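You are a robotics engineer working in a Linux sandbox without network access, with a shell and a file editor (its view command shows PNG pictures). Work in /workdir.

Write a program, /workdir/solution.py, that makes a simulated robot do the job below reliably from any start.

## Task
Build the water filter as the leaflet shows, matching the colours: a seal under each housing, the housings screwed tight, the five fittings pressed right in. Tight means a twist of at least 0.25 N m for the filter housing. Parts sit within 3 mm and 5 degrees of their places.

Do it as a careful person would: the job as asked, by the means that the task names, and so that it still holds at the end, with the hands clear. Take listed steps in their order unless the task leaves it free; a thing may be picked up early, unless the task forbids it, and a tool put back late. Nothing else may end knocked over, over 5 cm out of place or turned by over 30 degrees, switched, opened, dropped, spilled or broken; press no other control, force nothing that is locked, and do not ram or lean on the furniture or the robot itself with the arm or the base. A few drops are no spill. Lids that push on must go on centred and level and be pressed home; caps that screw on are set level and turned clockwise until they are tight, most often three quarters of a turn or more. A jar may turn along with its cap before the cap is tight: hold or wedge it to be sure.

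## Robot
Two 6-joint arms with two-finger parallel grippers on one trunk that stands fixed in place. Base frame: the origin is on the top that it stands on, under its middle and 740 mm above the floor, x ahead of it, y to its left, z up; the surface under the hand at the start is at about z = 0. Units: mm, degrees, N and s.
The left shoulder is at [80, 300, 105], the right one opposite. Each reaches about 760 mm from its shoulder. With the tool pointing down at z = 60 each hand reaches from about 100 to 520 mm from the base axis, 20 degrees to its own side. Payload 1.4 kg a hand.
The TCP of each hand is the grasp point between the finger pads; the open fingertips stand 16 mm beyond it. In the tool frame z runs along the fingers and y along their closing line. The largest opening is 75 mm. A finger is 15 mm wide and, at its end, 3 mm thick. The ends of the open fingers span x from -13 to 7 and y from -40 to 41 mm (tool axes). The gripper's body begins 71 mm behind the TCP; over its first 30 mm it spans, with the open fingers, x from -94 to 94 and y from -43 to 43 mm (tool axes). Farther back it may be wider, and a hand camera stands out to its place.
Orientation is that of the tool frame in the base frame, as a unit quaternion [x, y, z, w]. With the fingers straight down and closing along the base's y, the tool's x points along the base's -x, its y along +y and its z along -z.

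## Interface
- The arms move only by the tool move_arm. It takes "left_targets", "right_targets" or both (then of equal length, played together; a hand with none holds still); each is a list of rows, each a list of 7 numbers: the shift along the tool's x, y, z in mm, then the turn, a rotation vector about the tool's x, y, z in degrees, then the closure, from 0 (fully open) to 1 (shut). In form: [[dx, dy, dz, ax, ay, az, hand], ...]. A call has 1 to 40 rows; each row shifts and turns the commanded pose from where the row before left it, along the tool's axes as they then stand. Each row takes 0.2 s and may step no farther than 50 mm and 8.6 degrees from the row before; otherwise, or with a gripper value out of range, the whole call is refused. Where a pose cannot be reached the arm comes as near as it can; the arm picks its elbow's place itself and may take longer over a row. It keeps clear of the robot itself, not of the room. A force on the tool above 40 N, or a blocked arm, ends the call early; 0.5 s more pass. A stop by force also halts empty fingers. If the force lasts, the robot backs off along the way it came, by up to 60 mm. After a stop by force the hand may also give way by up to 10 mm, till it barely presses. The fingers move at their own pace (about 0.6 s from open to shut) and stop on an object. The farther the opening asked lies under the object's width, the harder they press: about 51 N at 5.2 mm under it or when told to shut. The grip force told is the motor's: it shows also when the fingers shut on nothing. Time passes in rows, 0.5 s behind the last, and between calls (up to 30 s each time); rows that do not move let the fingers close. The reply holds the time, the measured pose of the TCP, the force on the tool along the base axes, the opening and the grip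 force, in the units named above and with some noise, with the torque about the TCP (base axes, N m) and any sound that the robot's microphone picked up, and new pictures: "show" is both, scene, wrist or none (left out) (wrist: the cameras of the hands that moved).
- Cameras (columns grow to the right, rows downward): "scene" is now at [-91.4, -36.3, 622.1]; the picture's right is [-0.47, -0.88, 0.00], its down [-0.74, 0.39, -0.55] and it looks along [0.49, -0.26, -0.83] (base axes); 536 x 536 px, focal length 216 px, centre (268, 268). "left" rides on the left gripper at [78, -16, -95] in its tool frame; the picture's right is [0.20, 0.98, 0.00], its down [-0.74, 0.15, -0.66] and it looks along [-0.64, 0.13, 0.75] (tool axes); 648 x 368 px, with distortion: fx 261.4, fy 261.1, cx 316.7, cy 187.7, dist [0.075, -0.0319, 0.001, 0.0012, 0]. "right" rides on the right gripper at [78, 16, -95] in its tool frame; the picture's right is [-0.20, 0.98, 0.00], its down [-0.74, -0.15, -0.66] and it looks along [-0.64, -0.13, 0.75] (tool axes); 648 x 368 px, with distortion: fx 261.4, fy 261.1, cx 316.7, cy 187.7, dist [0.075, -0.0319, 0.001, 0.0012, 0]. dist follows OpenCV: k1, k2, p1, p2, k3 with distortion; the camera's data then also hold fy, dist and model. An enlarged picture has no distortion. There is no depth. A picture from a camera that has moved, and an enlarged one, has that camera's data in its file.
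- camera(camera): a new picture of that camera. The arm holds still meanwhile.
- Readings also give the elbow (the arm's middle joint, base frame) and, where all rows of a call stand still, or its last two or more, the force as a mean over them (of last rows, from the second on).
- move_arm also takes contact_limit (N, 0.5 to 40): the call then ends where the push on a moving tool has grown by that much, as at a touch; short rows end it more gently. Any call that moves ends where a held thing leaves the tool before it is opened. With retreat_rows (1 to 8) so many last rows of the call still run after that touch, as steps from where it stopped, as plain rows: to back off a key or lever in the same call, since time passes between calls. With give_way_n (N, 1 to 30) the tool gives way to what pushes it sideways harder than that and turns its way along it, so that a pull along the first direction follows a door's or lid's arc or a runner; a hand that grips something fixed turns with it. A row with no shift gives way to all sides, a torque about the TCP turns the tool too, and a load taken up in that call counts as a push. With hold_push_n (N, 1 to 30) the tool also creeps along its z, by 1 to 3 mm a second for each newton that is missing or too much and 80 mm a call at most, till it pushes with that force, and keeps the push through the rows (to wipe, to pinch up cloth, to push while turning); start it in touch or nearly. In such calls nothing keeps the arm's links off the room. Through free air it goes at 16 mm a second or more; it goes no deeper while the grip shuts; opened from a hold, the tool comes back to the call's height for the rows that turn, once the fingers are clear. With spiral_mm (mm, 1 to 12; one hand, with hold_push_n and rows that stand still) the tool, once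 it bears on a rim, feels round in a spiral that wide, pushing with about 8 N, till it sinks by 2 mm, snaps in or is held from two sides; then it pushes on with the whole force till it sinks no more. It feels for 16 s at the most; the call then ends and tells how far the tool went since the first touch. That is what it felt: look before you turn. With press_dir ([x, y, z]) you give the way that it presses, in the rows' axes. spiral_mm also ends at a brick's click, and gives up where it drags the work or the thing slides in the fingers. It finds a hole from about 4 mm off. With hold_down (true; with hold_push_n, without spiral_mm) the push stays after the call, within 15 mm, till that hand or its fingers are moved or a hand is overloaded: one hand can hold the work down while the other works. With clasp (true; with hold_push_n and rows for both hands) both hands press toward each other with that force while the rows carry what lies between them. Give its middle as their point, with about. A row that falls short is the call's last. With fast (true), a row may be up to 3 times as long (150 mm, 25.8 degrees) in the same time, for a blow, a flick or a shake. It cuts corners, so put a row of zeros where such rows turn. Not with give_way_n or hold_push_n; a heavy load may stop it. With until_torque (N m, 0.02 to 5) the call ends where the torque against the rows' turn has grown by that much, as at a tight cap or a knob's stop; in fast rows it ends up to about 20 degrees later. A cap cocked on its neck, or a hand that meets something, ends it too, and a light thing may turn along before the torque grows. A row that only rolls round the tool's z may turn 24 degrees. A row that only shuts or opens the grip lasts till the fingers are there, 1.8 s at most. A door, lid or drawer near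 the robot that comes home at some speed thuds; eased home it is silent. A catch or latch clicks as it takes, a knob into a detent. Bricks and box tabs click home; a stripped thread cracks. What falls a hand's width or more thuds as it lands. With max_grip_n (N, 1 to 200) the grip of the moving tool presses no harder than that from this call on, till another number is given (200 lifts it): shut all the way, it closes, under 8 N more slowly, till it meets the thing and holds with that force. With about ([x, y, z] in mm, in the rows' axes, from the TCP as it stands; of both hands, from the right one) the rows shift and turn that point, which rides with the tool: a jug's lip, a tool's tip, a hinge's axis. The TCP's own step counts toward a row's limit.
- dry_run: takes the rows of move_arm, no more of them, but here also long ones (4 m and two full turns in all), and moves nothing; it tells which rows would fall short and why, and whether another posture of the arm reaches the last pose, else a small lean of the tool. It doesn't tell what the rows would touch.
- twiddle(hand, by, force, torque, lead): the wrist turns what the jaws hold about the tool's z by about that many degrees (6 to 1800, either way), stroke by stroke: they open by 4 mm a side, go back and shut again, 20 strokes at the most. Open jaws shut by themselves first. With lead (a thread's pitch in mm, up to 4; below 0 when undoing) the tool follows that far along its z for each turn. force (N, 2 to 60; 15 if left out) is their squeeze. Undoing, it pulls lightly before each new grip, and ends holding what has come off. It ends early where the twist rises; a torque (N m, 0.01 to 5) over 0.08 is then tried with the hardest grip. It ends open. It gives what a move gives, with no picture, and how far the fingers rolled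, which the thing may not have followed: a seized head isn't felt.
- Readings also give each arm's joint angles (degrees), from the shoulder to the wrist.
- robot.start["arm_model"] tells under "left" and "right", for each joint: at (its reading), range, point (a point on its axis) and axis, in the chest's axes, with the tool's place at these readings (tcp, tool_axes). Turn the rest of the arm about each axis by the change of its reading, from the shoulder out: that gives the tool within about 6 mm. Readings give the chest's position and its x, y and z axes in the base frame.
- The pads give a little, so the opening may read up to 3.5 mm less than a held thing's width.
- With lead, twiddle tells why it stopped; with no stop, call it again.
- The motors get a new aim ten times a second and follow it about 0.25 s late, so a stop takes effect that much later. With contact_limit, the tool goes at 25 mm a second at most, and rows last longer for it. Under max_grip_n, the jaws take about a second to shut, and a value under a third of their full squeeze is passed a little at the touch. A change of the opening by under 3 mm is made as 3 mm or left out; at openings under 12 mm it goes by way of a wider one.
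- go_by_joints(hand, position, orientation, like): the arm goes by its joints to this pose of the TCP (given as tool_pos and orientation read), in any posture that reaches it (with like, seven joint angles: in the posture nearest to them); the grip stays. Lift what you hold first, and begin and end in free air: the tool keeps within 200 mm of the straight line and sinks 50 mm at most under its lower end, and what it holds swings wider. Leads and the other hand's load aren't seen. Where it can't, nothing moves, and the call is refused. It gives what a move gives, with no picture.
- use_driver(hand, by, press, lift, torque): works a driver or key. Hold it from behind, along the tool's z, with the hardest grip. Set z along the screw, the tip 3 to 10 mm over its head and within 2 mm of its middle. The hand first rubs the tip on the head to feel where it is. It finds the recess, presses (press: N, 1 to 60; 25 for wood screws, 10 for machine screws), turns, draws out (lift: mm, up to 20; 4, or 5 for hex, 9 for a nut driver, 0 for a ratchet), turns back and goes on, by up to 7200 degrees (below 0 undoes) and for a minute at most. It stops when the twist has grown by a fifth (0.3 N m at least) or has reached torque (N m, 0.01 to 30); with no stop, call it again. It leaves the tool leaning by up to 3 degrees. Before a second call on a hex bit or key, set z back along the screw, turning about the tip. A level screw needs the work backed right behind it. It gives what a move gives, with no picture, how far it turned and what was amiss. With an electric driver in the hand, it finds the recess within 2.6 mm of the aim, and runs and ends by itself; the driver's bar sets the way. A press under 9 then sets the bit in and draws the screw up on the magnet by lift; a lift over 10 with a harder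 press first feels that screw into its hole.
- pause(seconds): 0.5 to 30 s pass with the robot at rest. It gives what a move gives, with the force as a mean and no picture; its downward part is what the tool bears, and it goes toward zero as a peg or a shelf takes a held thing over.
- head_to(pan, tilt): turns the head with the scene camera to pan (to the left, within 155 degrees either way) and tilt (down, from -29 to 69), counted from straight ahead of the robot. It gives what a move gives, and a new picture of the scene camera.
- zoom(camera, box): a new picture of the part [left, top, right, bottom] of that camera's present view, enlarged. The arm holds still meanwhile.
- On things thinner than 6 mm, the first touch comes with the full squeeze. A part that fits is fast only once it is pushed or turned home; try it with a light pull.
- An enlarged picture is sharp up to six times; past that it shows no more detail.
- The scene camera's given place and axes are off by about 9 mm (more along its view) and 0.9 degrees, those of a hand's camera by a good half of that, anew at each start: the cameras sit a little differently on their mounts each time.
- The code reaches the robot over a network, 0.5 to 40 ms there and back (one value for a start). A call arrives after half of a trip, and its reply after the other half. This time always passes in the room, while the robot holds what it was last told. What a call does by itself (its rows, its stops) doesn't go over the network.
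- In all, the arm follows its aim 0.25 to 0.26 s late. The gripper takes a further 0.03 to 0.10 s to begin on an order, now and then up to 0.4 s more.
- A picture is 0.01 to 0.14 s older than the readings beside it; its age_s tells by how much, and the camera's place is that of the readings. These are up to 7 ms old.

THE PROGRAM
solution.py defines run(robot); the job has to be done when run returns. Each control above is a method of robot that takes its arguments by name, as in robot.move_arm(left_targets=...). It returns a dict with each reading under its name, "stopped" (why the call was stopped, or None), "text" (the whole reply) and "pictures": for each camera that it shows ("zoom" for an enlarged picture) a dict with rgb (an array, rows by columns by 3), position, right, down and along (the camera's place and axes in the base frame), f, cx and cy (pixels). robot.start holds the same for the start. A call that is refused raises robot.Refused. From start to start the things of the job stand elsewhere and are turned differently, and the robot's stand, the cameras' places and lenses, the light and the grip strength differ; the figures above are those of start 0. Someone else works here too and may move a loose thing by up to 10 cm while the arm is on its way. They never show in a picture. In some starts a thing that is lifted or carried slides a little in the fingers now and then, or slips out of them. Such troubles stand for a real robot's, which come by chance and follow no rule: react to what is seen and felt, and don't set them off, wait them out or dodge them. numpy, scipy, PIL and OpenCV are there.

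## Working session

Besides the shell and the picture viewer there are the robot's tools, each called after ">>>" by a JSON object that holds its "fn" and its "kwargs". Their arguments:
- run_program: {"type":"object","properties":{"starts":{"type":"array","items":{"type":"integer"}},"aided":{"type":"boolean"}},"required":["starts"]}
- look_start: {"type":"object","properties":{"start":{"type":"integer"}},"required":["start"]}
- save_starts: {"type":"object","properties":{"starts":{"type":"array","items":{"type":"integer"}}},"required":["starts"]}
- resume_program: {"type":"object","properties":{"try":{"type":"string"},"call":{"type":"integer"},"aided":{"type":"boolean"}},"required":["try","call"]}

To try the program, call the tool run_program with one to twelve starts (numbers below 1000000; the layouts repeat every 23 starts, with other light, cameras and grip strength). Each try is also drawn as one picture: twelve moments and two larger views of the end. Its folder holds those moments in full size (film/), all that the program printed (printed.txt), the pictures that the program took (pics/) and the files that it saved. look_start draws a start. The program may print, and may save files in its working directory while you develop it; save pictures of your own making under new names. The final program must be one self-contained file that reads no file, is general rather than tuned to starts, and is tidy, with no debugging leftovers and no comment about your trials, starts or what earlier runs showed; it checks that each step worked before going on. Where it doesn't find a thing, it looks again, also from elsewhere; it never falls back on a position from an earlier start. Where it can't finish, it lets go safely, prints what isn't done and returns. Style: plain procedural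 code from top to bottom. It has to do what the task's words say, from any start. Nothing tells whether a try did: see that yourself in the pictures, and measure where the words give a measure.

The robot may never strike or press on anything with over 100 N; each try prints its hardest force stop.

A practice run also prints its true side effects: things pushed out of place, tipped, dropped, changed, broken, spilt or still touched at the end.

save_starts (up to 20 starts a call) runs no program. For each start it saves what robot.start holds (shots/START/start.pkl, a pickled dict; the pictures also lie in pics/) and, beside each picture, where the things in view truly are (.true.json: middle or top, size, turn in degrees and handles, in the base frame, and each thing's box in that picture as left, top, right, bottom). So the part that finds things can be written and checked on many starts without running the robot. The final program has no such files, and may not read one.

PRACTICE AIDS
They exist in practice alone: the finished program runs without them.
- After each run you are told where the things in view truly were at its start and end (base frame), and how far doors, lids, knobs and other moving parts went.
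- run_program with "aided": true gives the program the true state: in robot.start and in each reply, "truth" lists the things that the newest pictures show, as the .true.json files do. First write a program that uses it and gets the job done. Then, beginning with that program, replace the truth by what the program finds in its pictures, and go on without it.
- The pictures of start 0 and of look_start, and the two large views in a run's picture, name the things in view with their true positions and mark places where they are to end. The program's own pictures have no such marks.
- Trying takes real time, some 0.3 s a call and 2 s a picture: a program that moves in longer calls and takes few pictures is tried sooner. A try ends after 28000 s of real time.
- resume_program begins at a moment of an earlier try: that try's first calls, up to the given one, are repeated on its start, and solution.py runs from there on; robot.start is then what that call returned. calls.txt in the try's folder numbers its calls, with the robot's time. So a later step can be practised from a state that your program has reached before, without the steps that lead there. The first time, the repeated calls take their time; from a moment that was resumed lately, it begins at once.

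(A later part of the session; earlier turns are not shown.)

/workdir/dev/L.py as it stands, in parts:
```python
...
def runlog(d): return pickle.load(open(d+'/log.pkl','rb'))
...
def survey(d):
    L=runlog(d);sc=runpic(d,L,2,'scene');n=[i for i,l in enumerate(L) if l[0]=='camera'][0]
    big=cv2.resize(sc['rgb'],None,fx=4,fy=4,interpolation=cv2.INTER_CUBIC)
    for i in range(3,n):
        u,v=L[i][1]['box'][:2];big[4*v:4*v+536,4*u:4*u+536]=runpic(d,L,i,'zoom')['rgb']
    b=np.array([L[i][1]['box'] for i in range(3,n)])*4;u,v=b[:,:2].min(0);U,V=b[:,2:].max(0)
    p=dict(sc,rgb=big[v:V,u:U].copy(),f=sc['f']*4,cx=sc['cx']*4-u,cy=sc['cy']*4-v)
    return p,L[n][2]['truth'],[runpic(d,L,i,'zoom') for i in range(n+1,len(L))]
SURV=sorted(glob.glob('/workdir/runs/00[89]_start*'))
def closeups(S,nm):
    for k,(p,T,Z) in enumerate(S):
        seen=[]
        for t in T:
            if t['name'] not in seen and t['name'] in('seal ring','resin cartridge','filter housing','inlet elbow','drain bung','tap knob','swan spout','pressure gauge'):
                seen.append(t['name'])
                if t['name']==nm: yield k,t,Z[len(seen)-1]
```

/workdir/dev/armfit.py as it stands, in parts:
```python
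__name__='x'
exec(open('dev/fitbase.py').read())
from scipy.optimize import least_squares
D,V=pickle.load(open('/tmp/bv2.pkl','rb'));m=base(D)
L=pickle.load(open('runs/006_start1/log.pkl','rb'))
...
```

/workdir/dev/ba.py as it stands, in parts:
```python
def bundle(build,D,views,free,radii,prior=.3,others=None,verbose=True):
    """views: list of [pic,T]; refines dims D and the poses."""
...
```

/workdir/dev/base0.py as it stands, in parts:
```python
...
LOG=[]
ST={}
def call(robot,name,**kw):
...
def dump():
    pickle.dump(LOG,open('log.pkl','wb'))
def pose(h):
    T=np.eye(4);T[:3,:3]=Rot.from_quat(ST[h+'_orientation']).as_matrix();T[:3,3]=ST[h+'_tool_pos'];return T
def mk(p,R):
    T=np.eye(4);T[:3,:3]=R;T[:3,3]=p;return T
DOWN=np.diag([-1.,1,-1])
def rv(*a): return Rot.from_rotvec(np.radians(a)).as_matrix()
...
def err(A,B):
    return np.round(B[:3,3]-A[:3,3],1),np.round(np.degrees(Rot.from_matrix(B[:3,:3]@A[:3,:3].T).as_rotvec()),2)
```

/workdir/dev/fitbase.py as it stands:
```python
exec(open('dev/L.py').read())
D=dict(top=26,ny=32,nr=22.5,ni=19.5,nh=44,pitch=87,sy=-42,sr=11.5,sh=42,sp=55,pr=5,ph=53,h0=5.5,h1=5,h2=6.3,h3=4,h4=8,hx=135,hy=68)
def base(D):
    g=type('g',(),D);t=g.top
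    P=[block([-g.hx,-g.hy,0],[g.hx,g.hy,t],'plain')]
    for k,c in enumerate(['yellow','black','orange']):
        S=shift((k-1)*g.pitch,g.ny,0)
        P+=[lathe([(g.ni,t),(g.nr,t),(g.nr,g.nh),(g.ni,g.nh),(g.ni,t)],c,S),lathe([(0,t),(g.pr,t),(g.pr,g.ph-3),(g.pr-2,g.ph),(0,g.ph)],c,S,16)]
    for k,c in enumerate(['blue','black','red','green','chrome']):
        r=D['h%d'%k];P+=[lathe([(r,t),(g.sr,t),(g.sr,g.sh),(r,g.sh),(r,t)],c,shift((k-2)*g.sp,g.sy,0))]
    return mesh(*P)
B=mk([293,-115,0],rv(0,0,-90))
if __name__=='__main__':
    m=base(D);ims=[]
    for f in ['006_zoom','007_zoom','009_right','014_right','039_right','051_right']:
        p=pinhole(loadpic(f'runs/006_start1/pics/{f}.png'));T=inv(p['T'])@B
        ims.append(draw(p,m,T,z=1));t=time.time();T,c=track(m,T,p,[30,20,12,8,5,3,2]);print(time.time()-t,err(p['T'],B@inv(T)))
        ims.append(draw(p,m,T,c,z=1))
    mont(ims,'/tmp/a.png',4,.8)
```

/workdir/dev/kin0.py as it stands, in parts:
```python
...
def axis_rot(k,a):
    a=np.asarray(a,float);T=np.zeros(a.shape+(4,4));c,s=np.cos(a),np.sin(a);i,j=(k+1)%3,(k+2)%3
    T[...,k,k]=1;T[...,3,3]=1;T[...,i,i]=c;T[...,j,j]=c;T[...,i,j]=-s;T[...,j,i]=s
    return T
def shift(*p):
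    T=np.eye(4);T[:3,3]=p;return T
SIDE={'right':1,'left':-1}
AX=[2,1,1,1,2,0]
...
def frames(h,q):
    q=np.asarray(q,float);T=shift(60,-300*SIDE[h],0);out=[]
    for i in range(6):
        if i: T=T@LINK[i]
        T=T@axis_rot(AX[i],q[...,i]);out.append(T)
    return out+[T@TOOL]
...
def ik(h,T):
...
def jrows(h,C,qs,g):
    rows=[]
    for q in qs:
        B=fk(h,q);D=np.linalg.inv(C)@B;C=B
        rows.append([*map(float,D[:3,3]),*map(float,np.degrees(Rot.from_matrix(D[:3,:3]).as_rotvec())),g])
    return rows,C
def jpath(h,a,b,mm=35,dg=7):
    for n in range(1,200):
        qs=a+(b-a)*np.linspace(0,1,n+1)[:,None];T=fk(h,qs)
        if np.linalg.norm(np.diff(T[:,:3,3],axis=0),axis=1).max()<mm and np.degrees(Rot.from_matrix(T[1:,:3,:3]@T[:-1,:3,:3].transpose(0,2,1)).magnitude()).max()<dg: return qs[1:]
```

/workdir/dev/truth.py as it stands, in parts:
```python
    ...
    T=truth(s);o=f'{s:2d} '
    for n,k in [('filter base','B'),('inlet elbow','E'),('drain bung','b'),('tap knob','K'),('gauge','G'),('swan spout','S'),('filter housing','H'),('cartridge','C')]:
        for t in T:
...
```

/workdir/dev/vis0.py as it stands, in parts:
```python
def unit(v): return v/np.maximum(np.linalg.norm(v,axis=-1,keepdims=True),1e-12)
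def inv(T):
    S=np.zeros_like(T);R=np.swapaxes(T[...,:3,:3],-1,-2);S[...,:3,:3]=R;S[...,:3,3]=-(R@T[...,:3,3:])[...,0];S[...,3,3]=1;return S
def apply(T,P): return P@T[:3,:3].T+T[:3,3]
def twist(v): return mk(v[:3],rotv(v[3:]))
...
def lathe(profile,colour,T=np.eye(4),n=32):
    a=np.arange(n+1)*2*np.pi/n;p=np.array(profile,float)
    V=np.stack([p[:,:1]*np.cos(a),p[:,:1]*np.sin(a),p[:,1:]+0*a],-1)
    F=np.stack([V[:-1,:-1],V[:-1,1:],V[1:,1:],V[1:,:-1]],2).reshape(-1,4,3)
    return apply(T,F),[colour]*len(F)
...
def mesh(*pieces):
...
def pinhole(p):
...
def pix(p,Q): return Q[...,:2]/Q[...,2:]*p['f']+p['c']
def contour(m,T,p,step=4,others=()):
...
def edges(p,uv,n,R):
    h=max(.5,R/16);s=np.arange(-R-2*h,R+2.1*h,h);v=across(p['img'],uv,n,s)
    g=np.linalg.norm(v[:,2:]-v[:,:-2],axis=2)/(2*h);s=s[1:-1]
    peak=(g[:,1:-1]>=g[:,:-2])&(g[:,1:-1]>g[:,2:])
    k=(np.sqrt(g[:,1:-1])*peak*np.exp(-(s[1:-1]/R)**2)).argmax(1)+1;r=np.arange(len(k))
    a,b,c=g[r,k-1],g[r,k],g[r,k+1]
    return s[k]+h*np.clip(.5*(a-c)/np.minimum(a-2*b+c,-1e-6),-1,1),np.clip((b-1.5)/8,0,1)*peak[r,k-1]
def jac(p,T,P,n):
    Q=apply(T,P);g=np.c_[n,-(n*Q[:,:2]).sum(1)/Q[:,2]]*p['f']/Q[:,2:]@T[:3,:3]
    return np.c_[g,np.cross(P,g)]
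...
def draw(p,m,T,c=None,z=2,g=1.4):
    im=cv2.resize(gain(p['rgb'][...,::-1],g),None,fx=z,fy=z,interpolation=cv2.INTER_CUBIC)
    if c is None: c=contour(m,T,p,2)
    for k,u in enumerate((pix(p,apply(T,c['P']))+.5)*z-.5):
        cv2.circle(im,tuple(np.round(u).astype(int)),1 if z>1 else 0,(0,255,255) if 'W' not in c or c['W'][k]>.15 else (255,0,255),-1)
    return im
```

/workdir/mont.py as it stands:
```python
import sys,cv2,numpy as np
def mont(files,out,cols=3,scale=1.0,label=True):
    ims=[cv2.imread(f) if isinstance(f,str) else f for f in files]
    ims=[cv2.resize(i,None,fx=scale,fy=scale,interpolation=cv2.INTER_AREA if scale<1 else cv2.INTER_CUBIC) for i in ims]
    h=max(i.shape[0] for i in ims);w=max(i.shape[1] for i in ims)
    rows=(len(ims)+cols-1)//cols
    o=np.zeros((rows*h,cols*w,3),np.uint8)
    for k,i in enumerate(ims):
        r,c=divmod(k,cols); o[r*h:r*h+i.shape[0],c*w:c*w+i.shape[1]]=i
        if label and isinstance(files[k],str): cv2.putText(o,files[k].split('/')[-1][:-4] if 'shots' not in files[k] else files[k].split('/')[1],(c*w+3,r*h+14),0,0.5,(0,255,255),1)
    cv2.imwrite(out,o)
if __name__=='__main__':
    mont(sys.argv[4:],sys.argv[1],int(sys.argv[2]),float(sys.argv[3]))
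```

View /tmp/b.png

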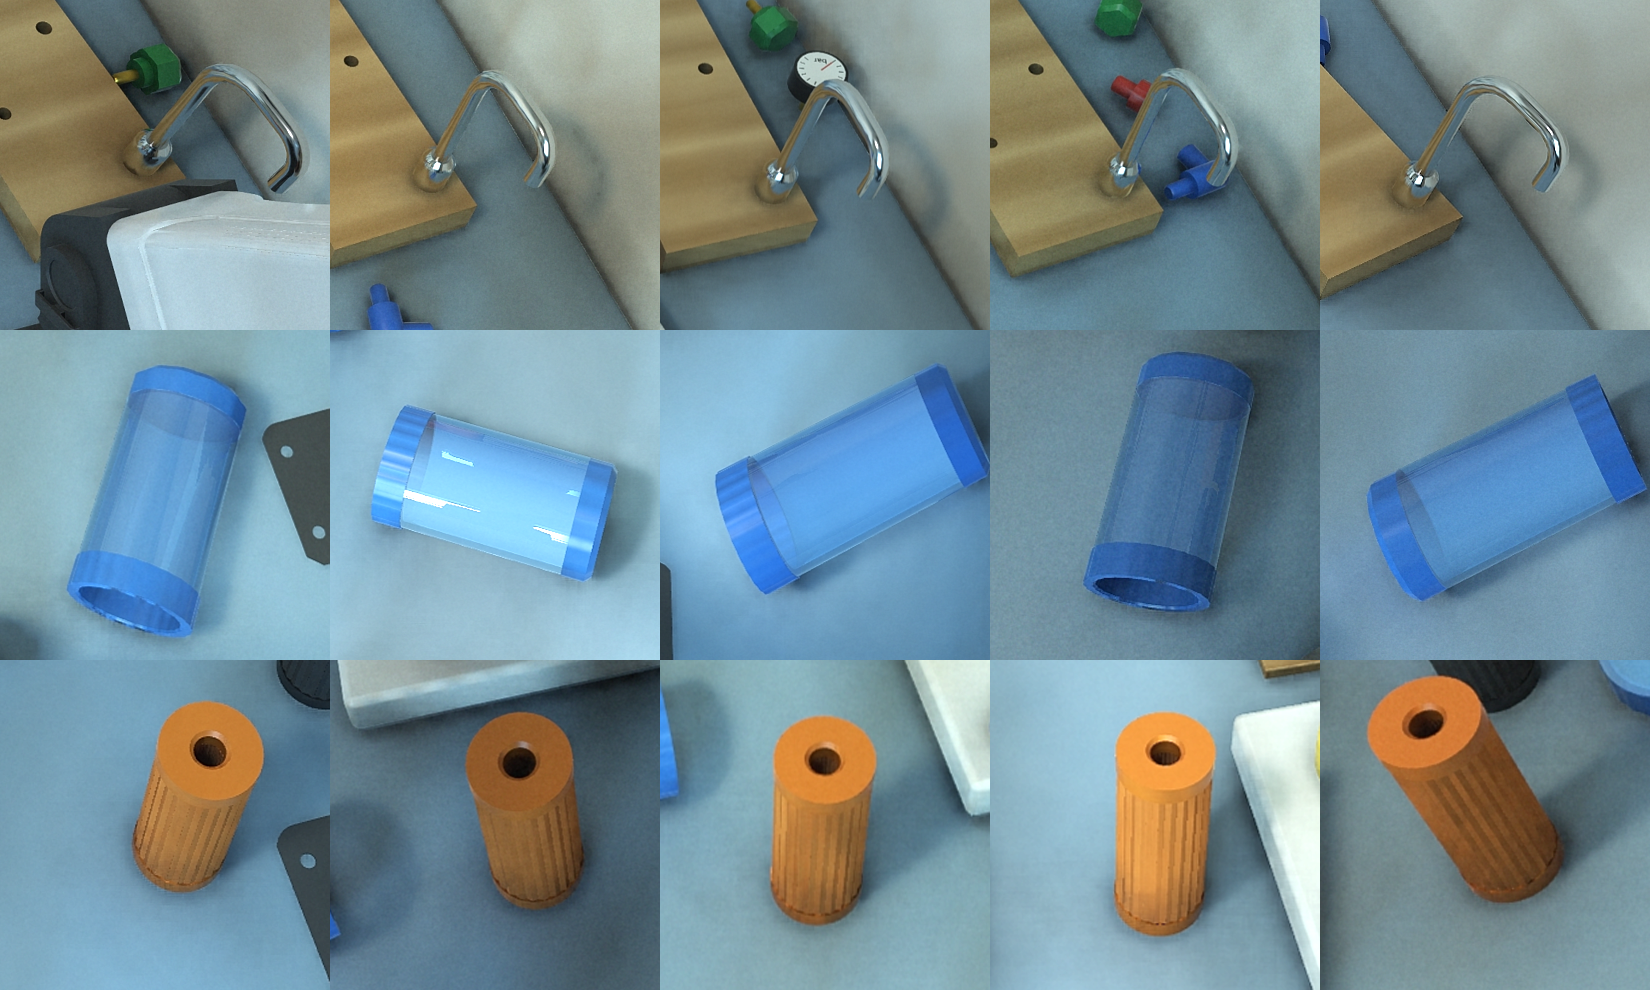

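```bash
cd /workdir; cat > dev/parts0.py <<'E'
def tube(path,r,colour,n=16):
    P=np.array(path,float);d=unit(np.diff(P,axis=0));t=unit(np.r_[d[:1],d[1:]+d[:-1],d[-1:]])
    u=np.cross([1.,0,0],t);u=np.cross(t,[1.,0,0]);a=np.arange(n+1)*2*np.pi/n
    V=P[:,None]+r*(np.cos(a)[:,None]*[1,0,0]+np.sin(a)[:,None]*u[:,None])
    V=np.r_[V[:1]*0+P[0],V,V[:1]*0+P[-1]]
    F=np.stack([V[:-1,:-1],V[:-1,1:],V[1:,1:],V[1:,:-1]],2).reshape(-1,4,3)
    return F,[colour]*len(F)
def G(D): return type('g',(),D)
def bung(D):
    g=G(D);return mesh(lathe([(0,0),(g.s-g.sc,0),(g.s,g.sc),(g.s,g.l),(g.r,g.l),(g.r,g.h-g.cz),(g.r-g.c,g.h),(0,g.h)],'red',n=24))
def knob(D):
    g=G(D);return mesh(lathe([(0,0),(g.s-g.sc,0),(g.s,g.sc),(g.s,g.l),(0,g.l)],'brass',n=16),lathe([(0,g.l),(g.k,g.l),(g.k,g.m),(0,g.m)],'green',n=24),lathe([(0,g.m),(g.r,g.m),(g.r,g.h-g.cz),(g.r-g.c,g.h),(0,g.h)],'green',n=D['n']))
def elbow(D):
    g=G(D);return mesh(lathe([(0,0),(g.s-g.sc,0),(g.s,g.sc),(g.s,g.l),(g.r,g.l),(g.r,g.h-g.cz),(g.r-g.c,g.h),(0,g.h)],'blue',n=24),lathe([(0,0),(g.n,0),(g.n,g.w-1),(g.n-1,g.w),(0,g.w)],'blue',shift(0,0,g.z)@axis_rot(0,np.pi/2),24))
def gauge(D):
    g=G(D);return mesh(lathe([(0,0),(g.s-g.sc,0),(g.s,g.sc),(g.s,g.l),(0,g.l)],'brass',n=16),lathe([(0,g.l),(g.k,g.l),(g.k,g.m),(0,g.m)],'brass',n=16),lathe([(0,g.m),(g.r,g.m),(g.r,g.h),(g.d,g.h)],'black'),lathe([(g.d,g.h),(0,g.h)],'white'))
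def cart(D):
    g=G(D);return mesh(lathe([(g.i,0),(g.r,0),(g.r,g.e),(g.b,g.e),(g.b,g.h-g.e),(g.r,g.h-g.e),(g.r,g.h),(g.i,g.h),(g.i,0)],'orange'))
def seal(D):
    g=G(D);return mesh(lathe([(g.i,0),(g.r,0),(g.r,g.h),(g.i,g.h),(g.i,0)],'red'))
def housing(D):
    g=G(D);return mesh(lathe([(g.i,g.e),(g.i,0),(g.r,0),(g.r,g.e),(g.b,g.e)],'blue'),lathe([(g.b,g.e),(g.b,g.t)],'clear'),lathe([(g.b,g.t),(g.R,g.t),(g.R,g.h-g.cz),(g.R-g.c,g.h),(0,g.h)],'blue'),lathe([(0,g.t),(g.i,g.t),(g.i,g.e)],'clear'))
def spout(D):
    g=G(D);a=np.radians(np.arange(0,91,15))
    path=[(0,0,g.m)]+[(0,-g.a*(1-np.cos(x)),g.h-g.a+g.a*np.sin(x)) for x in a]+[(0,-g.w+g.b-g.b*np.sin(x),g.h2-g.b+g.b*np.cos(x)) for x in a]+[(0,-g.w2,g.e)]
    return mesh(lathe([(0,0),(g.s,0),(g.s,g.l),(g.r,g.l),(g.r,g.m-g.cz),(g.r-g.c,g.m),(0,g.m)],'chrome',n=24),tube(path,g.t,'chrome'))
PD={'drain bung':(bung,dict(s=5.5,sc=1,l=15,r=10.3,h=32,cz=2.5,c=2.5)),
'tap knob':(knob,dict(s=3,sc=.5,l=15,k=8.5,m=22,r=15,h=38,cz=2.5,c=2.5,n=7)),
'inlet elbow':(elbow,dict(s=4.5,sc=1,l=14,r=9,h=41,cz=3,c=3,n=6,w=24,z=31)),
'pressure gauge':(gauge,dict(s=4,sc=.5,l=15,k=6,m=20,r=17,h=37,d=15.3)),
'resin cartridge':(cart,dict(i=6,r=18,e=6,b=17.3,h=95)),
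'seal ring':(seal,dict(i=24,r=29,h=5)),
'filter housing':(housing,dict(i=23.5,r=28.3,e=16,b=27,t=92,R=28,h=106,cz=3,c=3)),
'swan spout':(spout,dict(s=6.5,l=15,r=10,m=35,cz=3,c=3,t=5.5,h=130.5,h2=130.5,a=20,b=20,w=59,w2=59,e=95))}
E
cat > dev/fitparts.py <<'E'
exec(open('dev/L.py').read());exec(open('dev/parts0.py').read())
__name__='x';exec(open('dev/fitbase.py').read())
BD=pickle.load(open('/tmp/bv2.pkl','rb'))[0];bm=base(BD);print({k:round(float(v),2) for k,v in BD.items()})
S=[survey(d) for d in SURV];CAM=[]
def track(m,T,p,radii,others=(),step=3):
    for R in radii:
        c=contour(m,T,p,step,others);P,n=c['P'],c['n']
        if len(P)<10: return T,None
        uv=pix(p,apply(T,P));o,w=edges(p,uv,n,R);d=(uv*n).sum(1)+o
        for it in range(5):
            r=d-(pix(p,apply(T,P))*n).sum(1);J=jac(p,T,P,n);W=w/(1+(r/max(.4,R/5))**2)**2
            A=(J.T*W)@J+np.diag([.05]*3+[300]*3);b=(J.T*W)@r
            if 'zref' in p:
                Wd=p['T']@T;g=np.r_[Wd[2,:3],np.cross(p['zc'],Wd[2,:3])];A+=50*np.outer(g,g);b+=50*g*(p['zref']-apply(Wd,p['zc'])[2])
            T=T@twist(np.linalg.solve(A,b))
    c.update(d=d,w=w,r=r,W=W);return T,c
for p,T,Z in S:
    p=pinhole(p);t=[t for t in T if t['name']=='filter base'][0];B=mk(t['centre'][:2]+[0],rv(0,0,t['yaw']))
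    best=[]
    for dx in(-10,0,10):
      for dy in(-10,0,10):
        X,c=track(bm,inv(p['T'])@shift(dx,dy,0)@B,p,[10,6,4,3,2]);best.append((c['W'].mean(),X))
    w,X=max(best,key=lambda x:x[0]);Bs=p['T']@X
    # keep the camera's turn, shift only
    CAM.append((B[:3,3]+B[:3,:3]@[0,0,45])-apply(Bs,np.array([0,0,45.])))
    print(round(w,2),CAM[-1],err(B,Bs)[1])
pickle.dump(CAM,open('/tmp/cam.pkl','wb'))
OUT={}
for nm,(build,D) in PD.items():
    m=build(D);V=[];ims=[]
    Pm=m['F'].reshape(-1,3);cen=(Pm.min(0)+Pm.max(0))/2
    for k,t,z in closeups(S,nm):
        z=pinhole(z);z['T'][:3,3]+=CAM[k];z['zref']=t['centre'][2]-(.3);z['zc']=cen;best=[]
        if t['tilt']<10: Rs=[rv(0,0,t['yaw']+a) for a in ((0,) if 'spout' not in nm else (0,90,180,270))]
        else: Rs=[rv(0,0,a)@rv(0,t['tilt'],0)@rv(0,0,b) for a in t['yaw']+np.arange(0,360,90) for b in ((0,180) if 'elbow' in nm else (0,17,34) if 'knob' in nm else (0,))]
        for R in Rs:
          for dx,dy in[(0,0),(4,0),(-4,0),(0,4),(0,-4)]:
            X,c=track(m,inv(z['T'])@mk(np.array(t['centre'])+[dx,dy,0]-R@cen,R),z,[9,6,4,3,2])
            if c: best.append((c['W'].mean(),X))
        w,X=max(best,key=lambda x:x[0]);Wd=z['T']@X
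        V.append([z,X]);z['w']=w;z['info']=(t['yaw'],t['tilt'],np.round(np.degrees(np.arctan2(Wd[1,2],Wd[0,2]))))
    V.sort(key=lambda v:-v[0]['w']);V=V[:10];print(nm,[round(v[0]['w'],2) for v in V],[tuple(map(int,v[0]['info'])) for v in V[:4]])
    OUT[nm]=V
pickle.dump(OUT,open('/tmp/pv.pkl','wb'))
E
time python3 dev/fitparts.py
```

```text
{'top': 30.0, 'ny': 30.5, 'nr': 22.72, 'ni': 19.46, 'nh': 44.76, 'pitch': 87.0, 'sy': -45.43, 'sr': 11.42, 'sh': 47.82, 'sp': 53.95, 'pr': 4.94, 'ph': 53.15, 'h0': 5.04, 'h1': 4.64, 'h2': 6.0, 'h3': 3.77, 'h4': 6.86, 'hx': 135.0, 'hy': 67.69}
0.56 [ 2.84 -1.72 -2.59] [ 0.25  0.29 -0.16]
0.5 [ 5.75 -0.21 -7.13] [ 0.37 -0.32 -0.21]
0.58 [11.91 -4.49 -9.81] [0.26 0.72 0.2 ]
0.1 [ 2.27 10.95 -5.35] [1.8  1.73 0.28]
0.12 [11.16 -9.16 -4.09] [-2.52  1.7  -1.57]
0.62 [0.98 3.57 6.71] [ 0.75  0.12 -0.68]
0.55 [ 5.13 -6.52  2.11] [0.2  0.47 0.12]
0.2 [ 2.48  3.73 -2.02] [-0.12 -1.42  0.42]
0.57 [-2.61 -9.06 -2.72] [ 0.3  -0.69  0.08]
0.12 [-4.2  -6.46  9.47] [-1.77 -1.45 -0.38]
0.59 [-3.89 15.41  1.05] [-0.88  0.48  0.03]
0.52 [-7.15  8.47  5.79] [-0.13 -0.08  0.15]
0.56 [  2.25  -2.69 -18.39] [-0.29 -0.03  0.37]
0.51 [ 6.07 -7.72 -4.93] [ 1.04 -0.3  -0.12]
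drain bung [np.float64(0.6), np.float64(0.55), np.float64(0.53), np.float64(0.48), np.float64(0.46), np.float64(0.45), np.float64(0.45), np.float64(0.41), np.float64(0.41), np.float64(0.38)] [(-103, 90, 77), (175, 90, -4), (-8, 90, 172), (149, 90, -31)]
tap knob [np.float64(0.33), np.float64(0.32), np.float64(0.3), np.float64(0.29), np.float64(0.28), np.float64(0.27), np.float64(0.27), np.float64(0.26), np.float64(0.25), np.float64(0.22)] [(177, 90, -3), (-139, 90, 44), (-128, 90, 55), (-66, 90, 114)]
inlet elbow [np.float64(0.39), np.float64(0.39), np.float64(0.37), np.float64(0.34), np.float64(0.34), np.float64(0.33), np.float64(0.33), np.float64(0.32), np.float64(0.32), np.float64(0.3)] [(-175, 90, 94), (-90, 90, -179), (-156, 90, 112), (-5, 90, -92)]
pressure gauge [np.float64(0.6), np.float64(0.4), np.float64(0.39), np.float64(0.37), np.float64(0.36), np.float64(0.35), np.float64(0.34), np.float64(0.33), np.float64(0.32), np.float64(0.3)] [(142, 0, 148), (148, 0, -37), (180, 0, 20), (-109, 0, -44)]
resin cartridge [np.float64(0.41), np.float64(0.39), np.float64(0.39), np.float64(0.36), np.float64(0.35), np.float64(0.35), np.float64(0.34), np.float64(0.32), np.float64(0.27), np.float64(0.26)] [(-132, 0, 122), (58, 0, 60), (-51, 0, -31), (26, 0, 178)]
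seal ring [np.float64(0.4), np.float64(0.39), np.float64(0.38), np.float64(0.37), np.float64(0.37), np.float64(0.32), np.float64(0.31), np.float64(0.3), np.float64(0.29), np.float64(0.28)] [(88, 0, -69), (92, 0, 61), (92, 0, -35), (90, 0, -113)]
filter housing [np.float64(0.41), np.float64(0.4), np.float64(0.4), np.float64(0.33), np.float64(0.33), np.float64(0.32), np.float64(0.32), np.float64(0.3), np.float64(0.26), np.float64(0.26)] [(-121, 90, -121), (165, 90, 165), (-76, 90, -76), (-145, 90, -146)]
swan spout [np.float64(0.21), np.float64(0.21), np.float64(0.2), np.float64(0.19), np.float64(0.18), np.float64(0.18), np.float64(0.18), np.float64(0.17), np.float64(0.17), np.float64(0.17)] [(-90, 3, 145), (-88, 3, 180), (-90, 3, 155), (-83, 3, 174)]
real	0m24.429s
user	0m29.108s
sys	0m1.126s
```

```bash
cd /workdir; sed -i 's/for dx in(-10,0,10):/for dx in range(-24,25,8):/; s/for dy in(-10,0,10):/for dy in range(-24,25,8):/; s/\[round(v\[0\]\[.w.\],2) for v in V\]/np.array([v[0]["w"] for v in V])/' dev/fitparts.py; python3 dev/fitparts.py | cut -c1-150 | sed -n '2,40p'; cat > dev/fitparts2.py <<'E'
exec(open('dev/fitparts.py').read().split('for p,T,Z in S:')[0].replace('S=[survey(d) for d in SURV];','').replace('print(','('))
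OUT=pickle.load(open('/tmp/pv.pkl','rb'));rows=[]
FIX={'drain bung':'h','tap knob':'h n','inlet elbow':'h','pressure gauge':'r h k l s sc','resin cartridge':'h','seal ring':'r','filter housing':'h','swan spout':'s l'}
for nm,(build,D) in PD.items():
    V=OUT[nm][:8]
    if nm=='tap knob':
        res=[]
        for n in (6,7,8):
            m=build({**D,'n':n});ws=[]
            for z,X in V:
                b=max([(lambda T,c:(c['W'].mean(),T))(*track(m,X@axis_rot(2,a*2*np.pi/n),z,[4,3,2,1.5])) for a in np.arange(0,1,.125)],key=lambda x:x[0]);ws.append(b)
            res.append((np.mean([w for w,_ in ws]),n,ws));print(n,res[-1][0])
        _,D['n'],ws=max(res,key=lambda x:x[0]);V=[[v[0],w[1]] for v,w in zip(V,ws)]
    bundle(build,D,V,[k for k in D if k not in FIX[nm].split()],[6,5,4,4,3,3,3,2,2,2,2] if 'spout' not in nm else [14,12,12,10,10,8,8,6,6,5,4,4,3,3,2,2],verbose=False)
    m=build(D);R=[];print(nm,{k:round(float(v),1) for k,v in D.items()},np.array([track(m,X,z,[2])[1]['W'].mean() for z,X in V]))
    for z,X in V[:5]:
        X,c=track(m,X,z,[2],step=2);uv=pix(z,apply(X,m['F'].reshape(-1,3)));w=np.ptp(uv,axis=0).max()*1.15;k=max(1,int(round(300/w)))
        R.append(cv2.resize(cv2.getRectSubPix(draw(z,m,X,c,z=k),(int(w*k),)*2,tuple((uv.min(0)+uv.max(0))/2*k)),(300,300)))
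    rows.append(np.hstack(R))
cv2.imwrite('/tmp/a.png',np.vstack(rows[:4]));cv2.imwrite('/tmp/b.png',np.vstack([rows[4],rows[6],rows[7]]))
E
python3 dev/fitparts2.py
```

```text
0.56 [ 2.84 -1.72 -2.59] [ 0.25  0.29 -0.16]
0.5 [ 5.75 -0.21 -7.13] [ 0.37 -0.32 -0.21]
0.59 [11.89 -4.48 -9.8 ] [0.25 0.73 0.19]
0.47 [  6.27  14.74 -13.83] [-0.62  0.39 -0.99]
0.49 [ 6.34 -4.58  4.01] [0.2  0.39 0.47]
0.62 [0.98 3.57 6.72] [ 0.74  0.12 -0.67]
0.55 [ 5.1  -6.51  2.15] [0.19 0.46 0.12]
0.51 [  9.28   3.52 -11.2 ] [-0.08  0.09 -0.07]
0.57 [-2.61 -9.06 -2.73] [ 0.3  -0.69  0.07]
0.49 [-7.79 -4.51  2.81] [ 1.05 -0.04 -0.22]
0.59 [-3.86 15.39  1.  ] [-0.87  0.48  0.03]
0.52 [-7.16  8.48  5.81] [-0.13 -0.08  0.15]
0.56 [  2.25  -2.69 -18.39] [-0.29 -0.03  0.37]
0.51 [ 6.17 -7.72 -5.12] [ 1.12 -0.29 -0.08]
drain bung [0.59 0.55 0.53 0.5  0.48 0.47 0.47 0.45 0.44 0.42] [(-103, 90, 77), (175, 90, -4), (-8, 90, 172), (35, 90, -145)]
tap knob [0.34 0.33 0.32 0.3  0.29 0.28 0.27 0.26 0.25 0.24] [(-7, 90, 173), (177, 90, -3), (-139, 90, 44), (-128, 90, 55)]
inlet elbow [0.39 0.38 0.37 0.36 0.34 0.33 0.33 0.33 0.32 0.32] [(-90, 90, -179), (-175, 90, 94), (179, 90, 88), (-156, 90, 112)]
pressure gauge [0.49 0.46 0.4  0.38 0.37 0.36 0.35 0.33 0.33 0.29] [(142, 0, 44), (-4, 0, 18), (180, 0, 24), (-109, 0, -44)]
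resin cartridge [0.42 0.42 0.39 0.39 0.38 0.37 0.35 0.35 0.34 0.33] [(-78, 0, 57), (-132, 0, 142), (58, 0, 60), (-51, 0, -31)]
seal ring [0.4  0.39 0.37 0.37 0.32 0.32 0.32 0.31 0.3  0.29] [(88, 0, -68), (92, 0, -35), (90, 0, -108), (90, 0, -46)]
filter housing [0.4  0.4  0.4  0.33 0.33 0.32 0.32 0.32 0.3  0.29] [(-121, 90, -121), (-76, 90, -76), (165, 90, 165), (-22, 90, -22)]
swan spout [0.21 0.2  0.2  0.2  0.2  0.18 0.18 0.18 0.17 0.17] [(-90, 3, 148), (-88, 3, 180), (-83, 3, 175), (-96, 3, -46)]
drain bung {'s': 5.4, 'sc': 0.8, 'l': 15.0, 'r': 9.9, 'h': 32.0, 'cz': 2.5, 'c': 2.5} [0.51 0.48 0.48 0.44 0.48 0.5  0.45 0.43]
6 0.36708617492643636
7 0.3008302611953923
8 0.2930878971439492
tap knob {'s': 3.3, 'sc': 0.9, 'l': 15.0, 'k': 8.9, 'm': 20.9, 'r': 15.0, 'h': 38.0, 'cz': 3.7, 'c': 2.9, 'n': 6.0} [0.58 0.5  0.47 0.58 0.55 0.53 0.47 0.46]
inlet elbow {'s': 4.8, 'sc': 0.9, 'l': 15.0, 'r': 8.9, 'h': 41.0, 'cz': 4.4, 'c': 3.0, 'n': 6.3, 'w': 24.2, 'z': 31.1} [0.46 0.52 0.59 0.32 0.37 0.42 0.46 0.54]
pressure gauge {'s': 4.0, 'sc': 0.5, 'l': 15.0, 'k': 6.0, 'm': 21.2, 'r': 17.0, 'h': 37.0, 'd': 17.1} [0.27 0.38 0.37 0.45 0.21 0.42 0.42 0.42]
resin cartridge {'i': 5.6, 'r': 18.1, 'e': 7.9, 'b': 17.6, 'h': 95.0} [0.47 0.48 0.49 0.5  0.46 0.48 0.47 0.45]
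seal ring {'i': 24.6, 'r': 29.0, 'h': 6.1} [0.35 0.33 0.32 0.32 0.35 0.29 0.3  0.31]
filter housing {'i': 24.1, 'r': 28.4, 'e': 14.0, 'b': 27.8, 't': 92.0, 'R': 27.7, 'h': 106.0, 'cz': 3.0, 'c': 3.1} [0.53 0.5  0.47 0.63 0.44 0.48 0.54 0.58]
swan spout {'s': 6.5, 'l': 15.0, 'r': 10.0, 'm': 39.9, 'cz': 2.8, 'c': 3.4, 't': 4.8, 'h': 133.1, 'h2': 127.0, 'a': 24.7, 'b': 28.4, 'w': 62.9, 'w2': 62.3, 'e': 86.9} [0.16 0.17 0.22 0.31 0.27 0.35 0.28 0.23]
```

View /tmp/a.png

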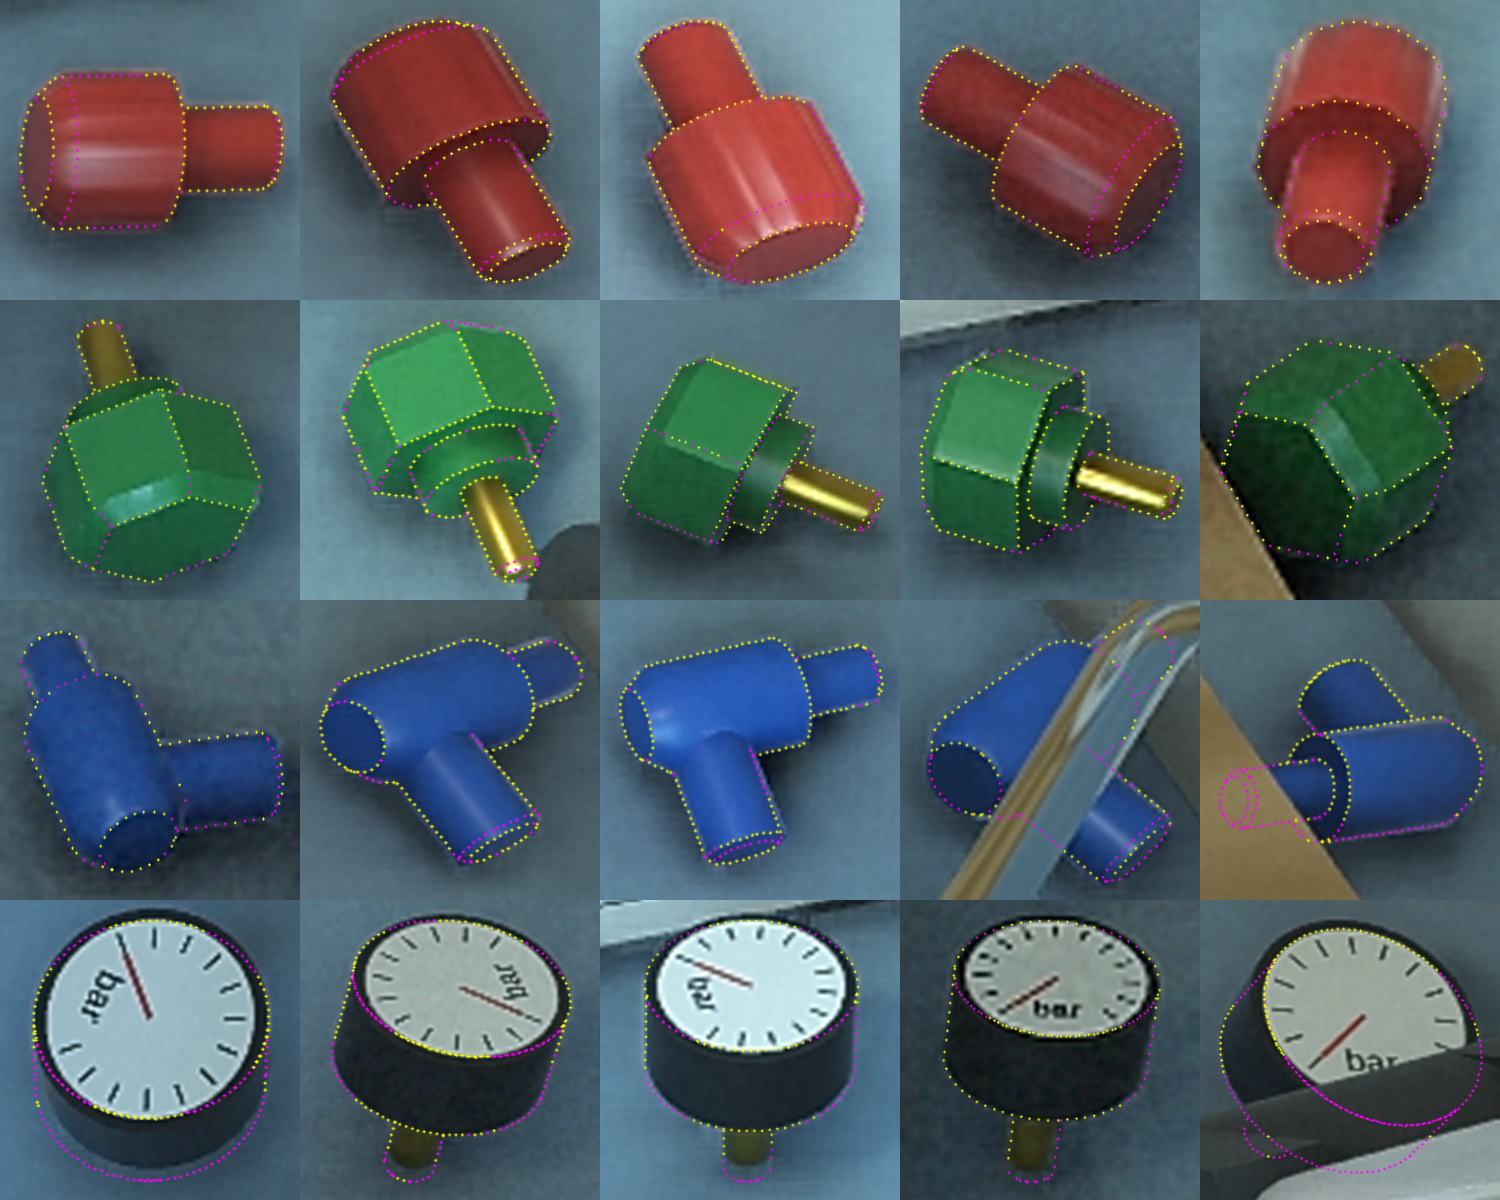

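View /tmp/b.png

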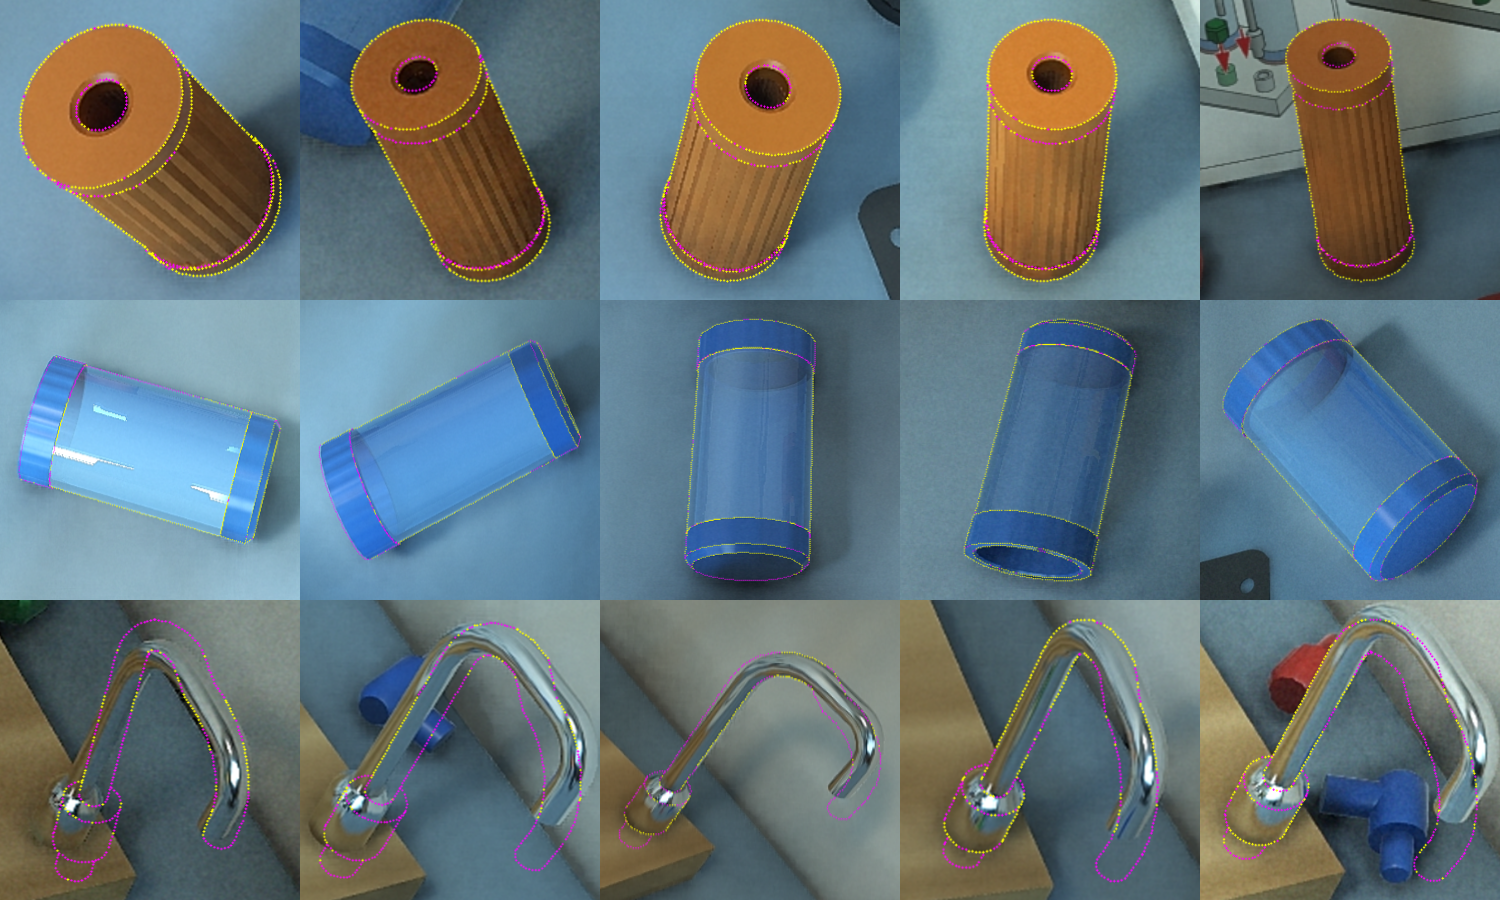

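```bash
cd /workdir; cat > dev/stiff.py <<'E'
exec(open('dev/L.py').read())
def jacob(h,q,P=None):
    F=frames(h,q);P=F[-1][:3,3] if P is None else P
    return np.array([np.r_[np.cross(F[i][:3,AX[i]],P-F[i][:3,3])/1000,F[i][:3,AX[i]]] for i in range(6)]).T
for d in ['runs/006_start1','runs/007_start1']:
  L=runlog(d)
  for h in SIDE:
    ST.update(L[0][2]);C=pose(h);D=[];qp=ik(h,C)[0]
    for n,kw,r,t in L[1:]:
        ST.update(r)
        if n=='move_arm' and h+'_targets' in kw:
            qs=[ik(h,C)[0]]
            for w in kw[h+'_targets']: C=C@mk(w[:3],rv(*w[3:6]));qs.append(ik(h,C)[0])
            if r['stopped'] or 'reach' in r['text']: break
            q=ik(h,pose(h))[0];f=r.get(h+'_mean force',r[h+'_ft_force'])
            dq=np.diff(qs,axis=0);last=np.array([np.sign(dq[abs(dq[:,j])>1e-4,j][-1]) if (abs(dq[:,j])>1e-4).any() else 0 for j in range(6)])
            D.append(np.r_[np.degrees(qs[-1]-q),jacob(h,q).T@np.r_[f,r[h+'_wrist_torque']],last,np.degrees(qs[-1]-qs[0]),np.degrees(q)])
        elif n=='go_by_joints': break
    D=np.array(D)
    if len(D)<8: continue
    print(d,h,len(D))
    for j in range(6):
        e,t,s=D[:,j],D[:,6+j],D[:,12+j];A=np.c_[e,np.ones(len(e))];x=np.linalg.lstsq(A,t,rcond=None)[0];big=abs(D[:,18+j])>3
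        print(j,'tau/deg',x,'res',round((t-A@x).std(),3),'e sd',round(e.std(),2),'| e+ %.2f±%.2f e- %.2f±%.2f'%(e[big&(s>0)].mean(),e[big&(s>0)].std(),e[big&(s<0)].mean(),e[big&(s<0)].std()))
    if '006' in d and h=='right': print(D[5:30][:,[0,18,6,1,19,7,2,20,8,3,21,9,4,22,5,23]])
E
python3 dev/stiff.py
```

```text
runs/006_start1 right 46
0 tau/deg [-0.43  0.08] res 0.333 e sd 0.35 | e+ 0.42±0.20 e- -0.17±0.22
1 tau/deg [0.18 0.05] res 0.312 e sd 0.63 | e+ 0.46±0.28 e- -0.72±0.26
2 tau/deg [-0.95  0.25] res 0.587 e sd 0.62 | e+ 0.78±0.31 e- -0.31±0.33
3 tau/deg [ 0.02 -0.01] res 0.566 e sd 0.78 | e+ 0.45±0.24 e- -0.99±0.43
4 tau/deg [0.09 0.03] res 0.128 e sd 0.52 | e+ 0.36±0.21 e- -0.62±0.20
5 tau/deg [-0.04 -0.01] res 0.109 e sd 0.51 | e+ 0.52±0.21 e- -0.37±0.27
[[  -0.34  -13.09   -0.03    0.36   18.19    0.25   -0.25  -17.57    0.22    0.3    35.01    0.03    0.38   21.35    0.24    7.94]
 [  -0.24  -41.9    -0.07   -0.46  -14.36   -0.17    0.33   14.85   -0.73    0.73    2.77   -0.44    0.59   19.83    0.36   26.81]
 [   0.39   45.18    0.13    0.47    4.24   -0.48    0.22    4.79   -1.07   -0.54  -35.28   -0.65   -0.79  -37.86   -0.32  -56.13]
 [   0.31   17.81   -0.81    0.61   22.12   -0.37   -0.38  -11.07    0.41    0.63   17.6     0.34   -0.48  -56.27   -0.03  -66.05]
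 [  -0.04  -11.81    0.27   -0.29  -34.22   -0.38    0.32   11.07   -1.41    0.72    1.58   -0.93    0.14   44.1    -0.21  -48.3 ]
 [   0.05  -32.65   -0.03   -0.63   -9.11   -0.24    0.83   11.58   -0.67    0.41    9.12   -0.39    0.37   47.12    0.95  171.69]
 [   0.15   38.2    -0.09    0.46   40.63    0.52   -0.01  -52.8     1.     -1.5   -23.29    0.74   -0.35  -74.76   -0.01   12.9 ]
 [  -0.1   -29.03    0.79    0.36    9.06    0.43   -0.02  -14.11    0.95    0.47   38.71    0.81    0.17   52.57   -0.5   -70.91]
 [   0.25   43.16    0.33   -1.12   -4.77   -0.32    1.02   18.69   -0.64    0.41    9.76   -0.45   -0.54  -36.69   -0.61 -104.31]
 [   0.01  -59.76    0.07   -0.92  -19.22   -0.18    0.97   24.62   -0.39   -1.12  -11.67   -0.19    0.08   36.88    0.74   35.19]
 [   0.28   21.27    0.12    0.35    7.28    0.31   -0.33  -28.3     0.92   -0.94   -6.19    0.79   -0.26   -3.07    0.58   94.33]
 [  -0.52  -44.08    1.05    0.36    9.31   -0.44    1.03   24.52   -0.15    0.09   17.03    0.08    0.43   50.65    0.84    1.21]
 [   0.19  -14.04   -0.24   -0.6   -60.45   -0.08    0.84   40.21   -0.68   -1.04  -39.64   -0.23    0.02    8.06    0.65   33.15]
 [   0.4    41.08    0.13    0.22   38.21    0.11   -0.54  -21.65    1.04    0.64    9.79    0.61   -0.65  -28.32   -0.55  -16.18]
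 [  -0.33  -23.87    0.14    0.29    2.48   -0.41    1.21   19.27   -0.43   -1.86  -43.12   -0.01    0.31   24.28    0.49    1.24]
 [   0.35   65.89   -0.87    0.36   17.28    0.06   -0.1   -57.84    0.76    0.13   67.49    0.46   -0.57 -113.31   -0.47  -73.08]
 [   0.27   11.07   -0.13   -0.85   -9.95   -0.03    0.68   30.43   -0.33    0.35    2.36   -0.31    0.53   44.22   -0.53  -16.23]
 [   0.06  -11.11   -0.03    0.55    8.83    0.16   -0.43  -14.83    0.19    0.55    5.41   -0.05    0.45    4.85    0.71   33.39]
 [   0.32    2.17   -0.05   -0.88   -5.31   -0.12    1.07    5.49   -0.45   -1.72  -55.65   -0.26   -0.7   -35.1     0.27   61.46]
 [  -0.25  -42.99    0.45   -0.9   -12.49   -0.14    0.89   27.03   -0.94   -0.98  -28.02   -0.5     0.46   50.73   -0.69 -176.64]
 [   0.45   20.96   -0.15   -0.65  -22.52    0.13   -0.17  -15.91    0.39    0.76   71.58    0.15   -0.51  -38.44    0.67   69.73]
 [   0.72   32.23   -0.23    0.34   34.1     0.31   -0.03   -7.41    0.9    -1.13  -18.75    0.69   -0.73   -4.98    0.52  116.79]
 [  -0.15  -23.76   -0.21    0.25   23.19    1.08    0.06  -40.51    1.77    0.47   17.01    1.32    0.27   14.91    0.4    12.08]
 [   0.44   21.69   -0.16    0.25    2.14   -0.47    0.98    8.73   -0.02    0.27   13.2     0.25   -0.54  -13.62   -0.3   -96.9 ]
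 [  -0.03  -28.69    0.34   -0.69   -4.53    0.19   -0.32  -17.19    0.5    -0.19   -1.27    0.47    0.51   34.97    0.66   76.64]]
runs/006_start1 left 22
0 tau/deg [-0.83 -0.13] res 0.49 e sd 0.25 | e+ 0.12±0.17 e- -0.28±0.11
1 tau/deg [0.21 0.06] res 0.438 e sd 0.71 | e+ 0.59±0.27 e- -0.77±0.22
2 tau/deg [-1.33  0.03] res 0.663 e sd 0.65 | e+ 0.63±0.17 e- -0.72±0.26
3 tau/deg [0.54 0.03] res 0.713 e sd 0.65 | e+ 0.55±0.27 e- -0.67±0.33
4 tau/deg [ 0.02 -0.06] res 0.136 e sd 0.72 | e+ 0.76±0.12 e- -0.67±0.17
5 tau/deg [-0.03  0.01] res 0.099 e sd 0.46 | e+ 0.37±0.24 e- -0.50±0.15
runs/007_start1 right 12
0 tau/deg [0.1  0.18] res 0.546 e sd 0.29 | e+ 0.48±0.30 e- -0.02±0.17
1 tau/deg [-0.07  0.15] res 0.295 e sd 0.58 | e+ 0.53±0.21 e- -0.62±0.27
2 tau/deg [-0.62  0.04] res 0.62 e sd 0.54 | e+ 0.19±0.10 e- -0.61±0.40
3 tau/deg [-0.01  0.21] res 0.449 e sd 2.11 | e+ 1.87±2.33 e- -0.32±0.40
4 tau/deg [0.2  0.03] res 0.164 e sd 0.36 | e+ 0.14±0.20 e- -0.76±0.03
5 tau/deg [-0.    0.05] res 0.13 e sd 1.75 | e+ 0.28±0.35 e- -1.57±1.87
```

```bash
cd /workdir; cat dev/base0.py dev/kin0.py > solution.py; cat >> solution.py <<'E'
def run(robot):
    ST.update(robot.start); LOG.append(('start',{},{k:v for k,v in robot.start.items() if k!='pictures'},0))
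    h='right';C=pose(h);q=ik(h,C)[0];R=[]
    def go(b,tag,g=1,still=0,**kw):
        nonlocal C,q
        rows,C=jrows(h,C,jpath(h,q,b),g);q=b;rows+=[[0]*6+[g]]*still
        r=call(robot,'move_arm',**{h+'_targets':rows},**kw)
        R.append((tag,b,ik(h,pose(h))[0],pose(h),C,r[h+'_ft_force'],r[h+'_wrist_torque'],r['stopped'],r['time_s']));return r
    q0=ik(h,mk([370,-260,90],rv(0,-30,0)@DOWN))[0]
    go(q0,'s',still=2)
    for s,n in[(1,16),(-1,26),(1,26)]:
        for i in range(n): go(q+np.radians(.1*s),'A')
    for k in range(3):
        r=call(robot,'pause',seconds=1);R.append(('P',q,ik(h,pose(h))[0],pose(h),C,r[h+'_ft_force'],r[h+'_wrist_torque'],r['stopped'],r['time_s']))
    for tag,P,t in[('B',[310,-250],0),('C',[380,-260],-35)]:
        go(ik(h,mk(P+[90],rv(0,t,0)@DOWN))[0],'s')
        for z in list(range(30,10,-3))+list(range(10,-62,-4)):
            r=go(ik(h,mk(P+[z],rv(0,t,0)@DOWN))[0],tag,still=2)
            if r['stopped'] or r[h+'_ft_force'][2]>33: break
        if r['stopped']: print(r['text'][-600:]);C=pose(h);q=ik(h,C)[0]
        go(ik(h,mk(P+[90],rv(0,t,0)@DOWN))[0],'s')
    pickle.dump(R,open('r.pkl','wb'));dump()
E
```

```text
(no output)
```

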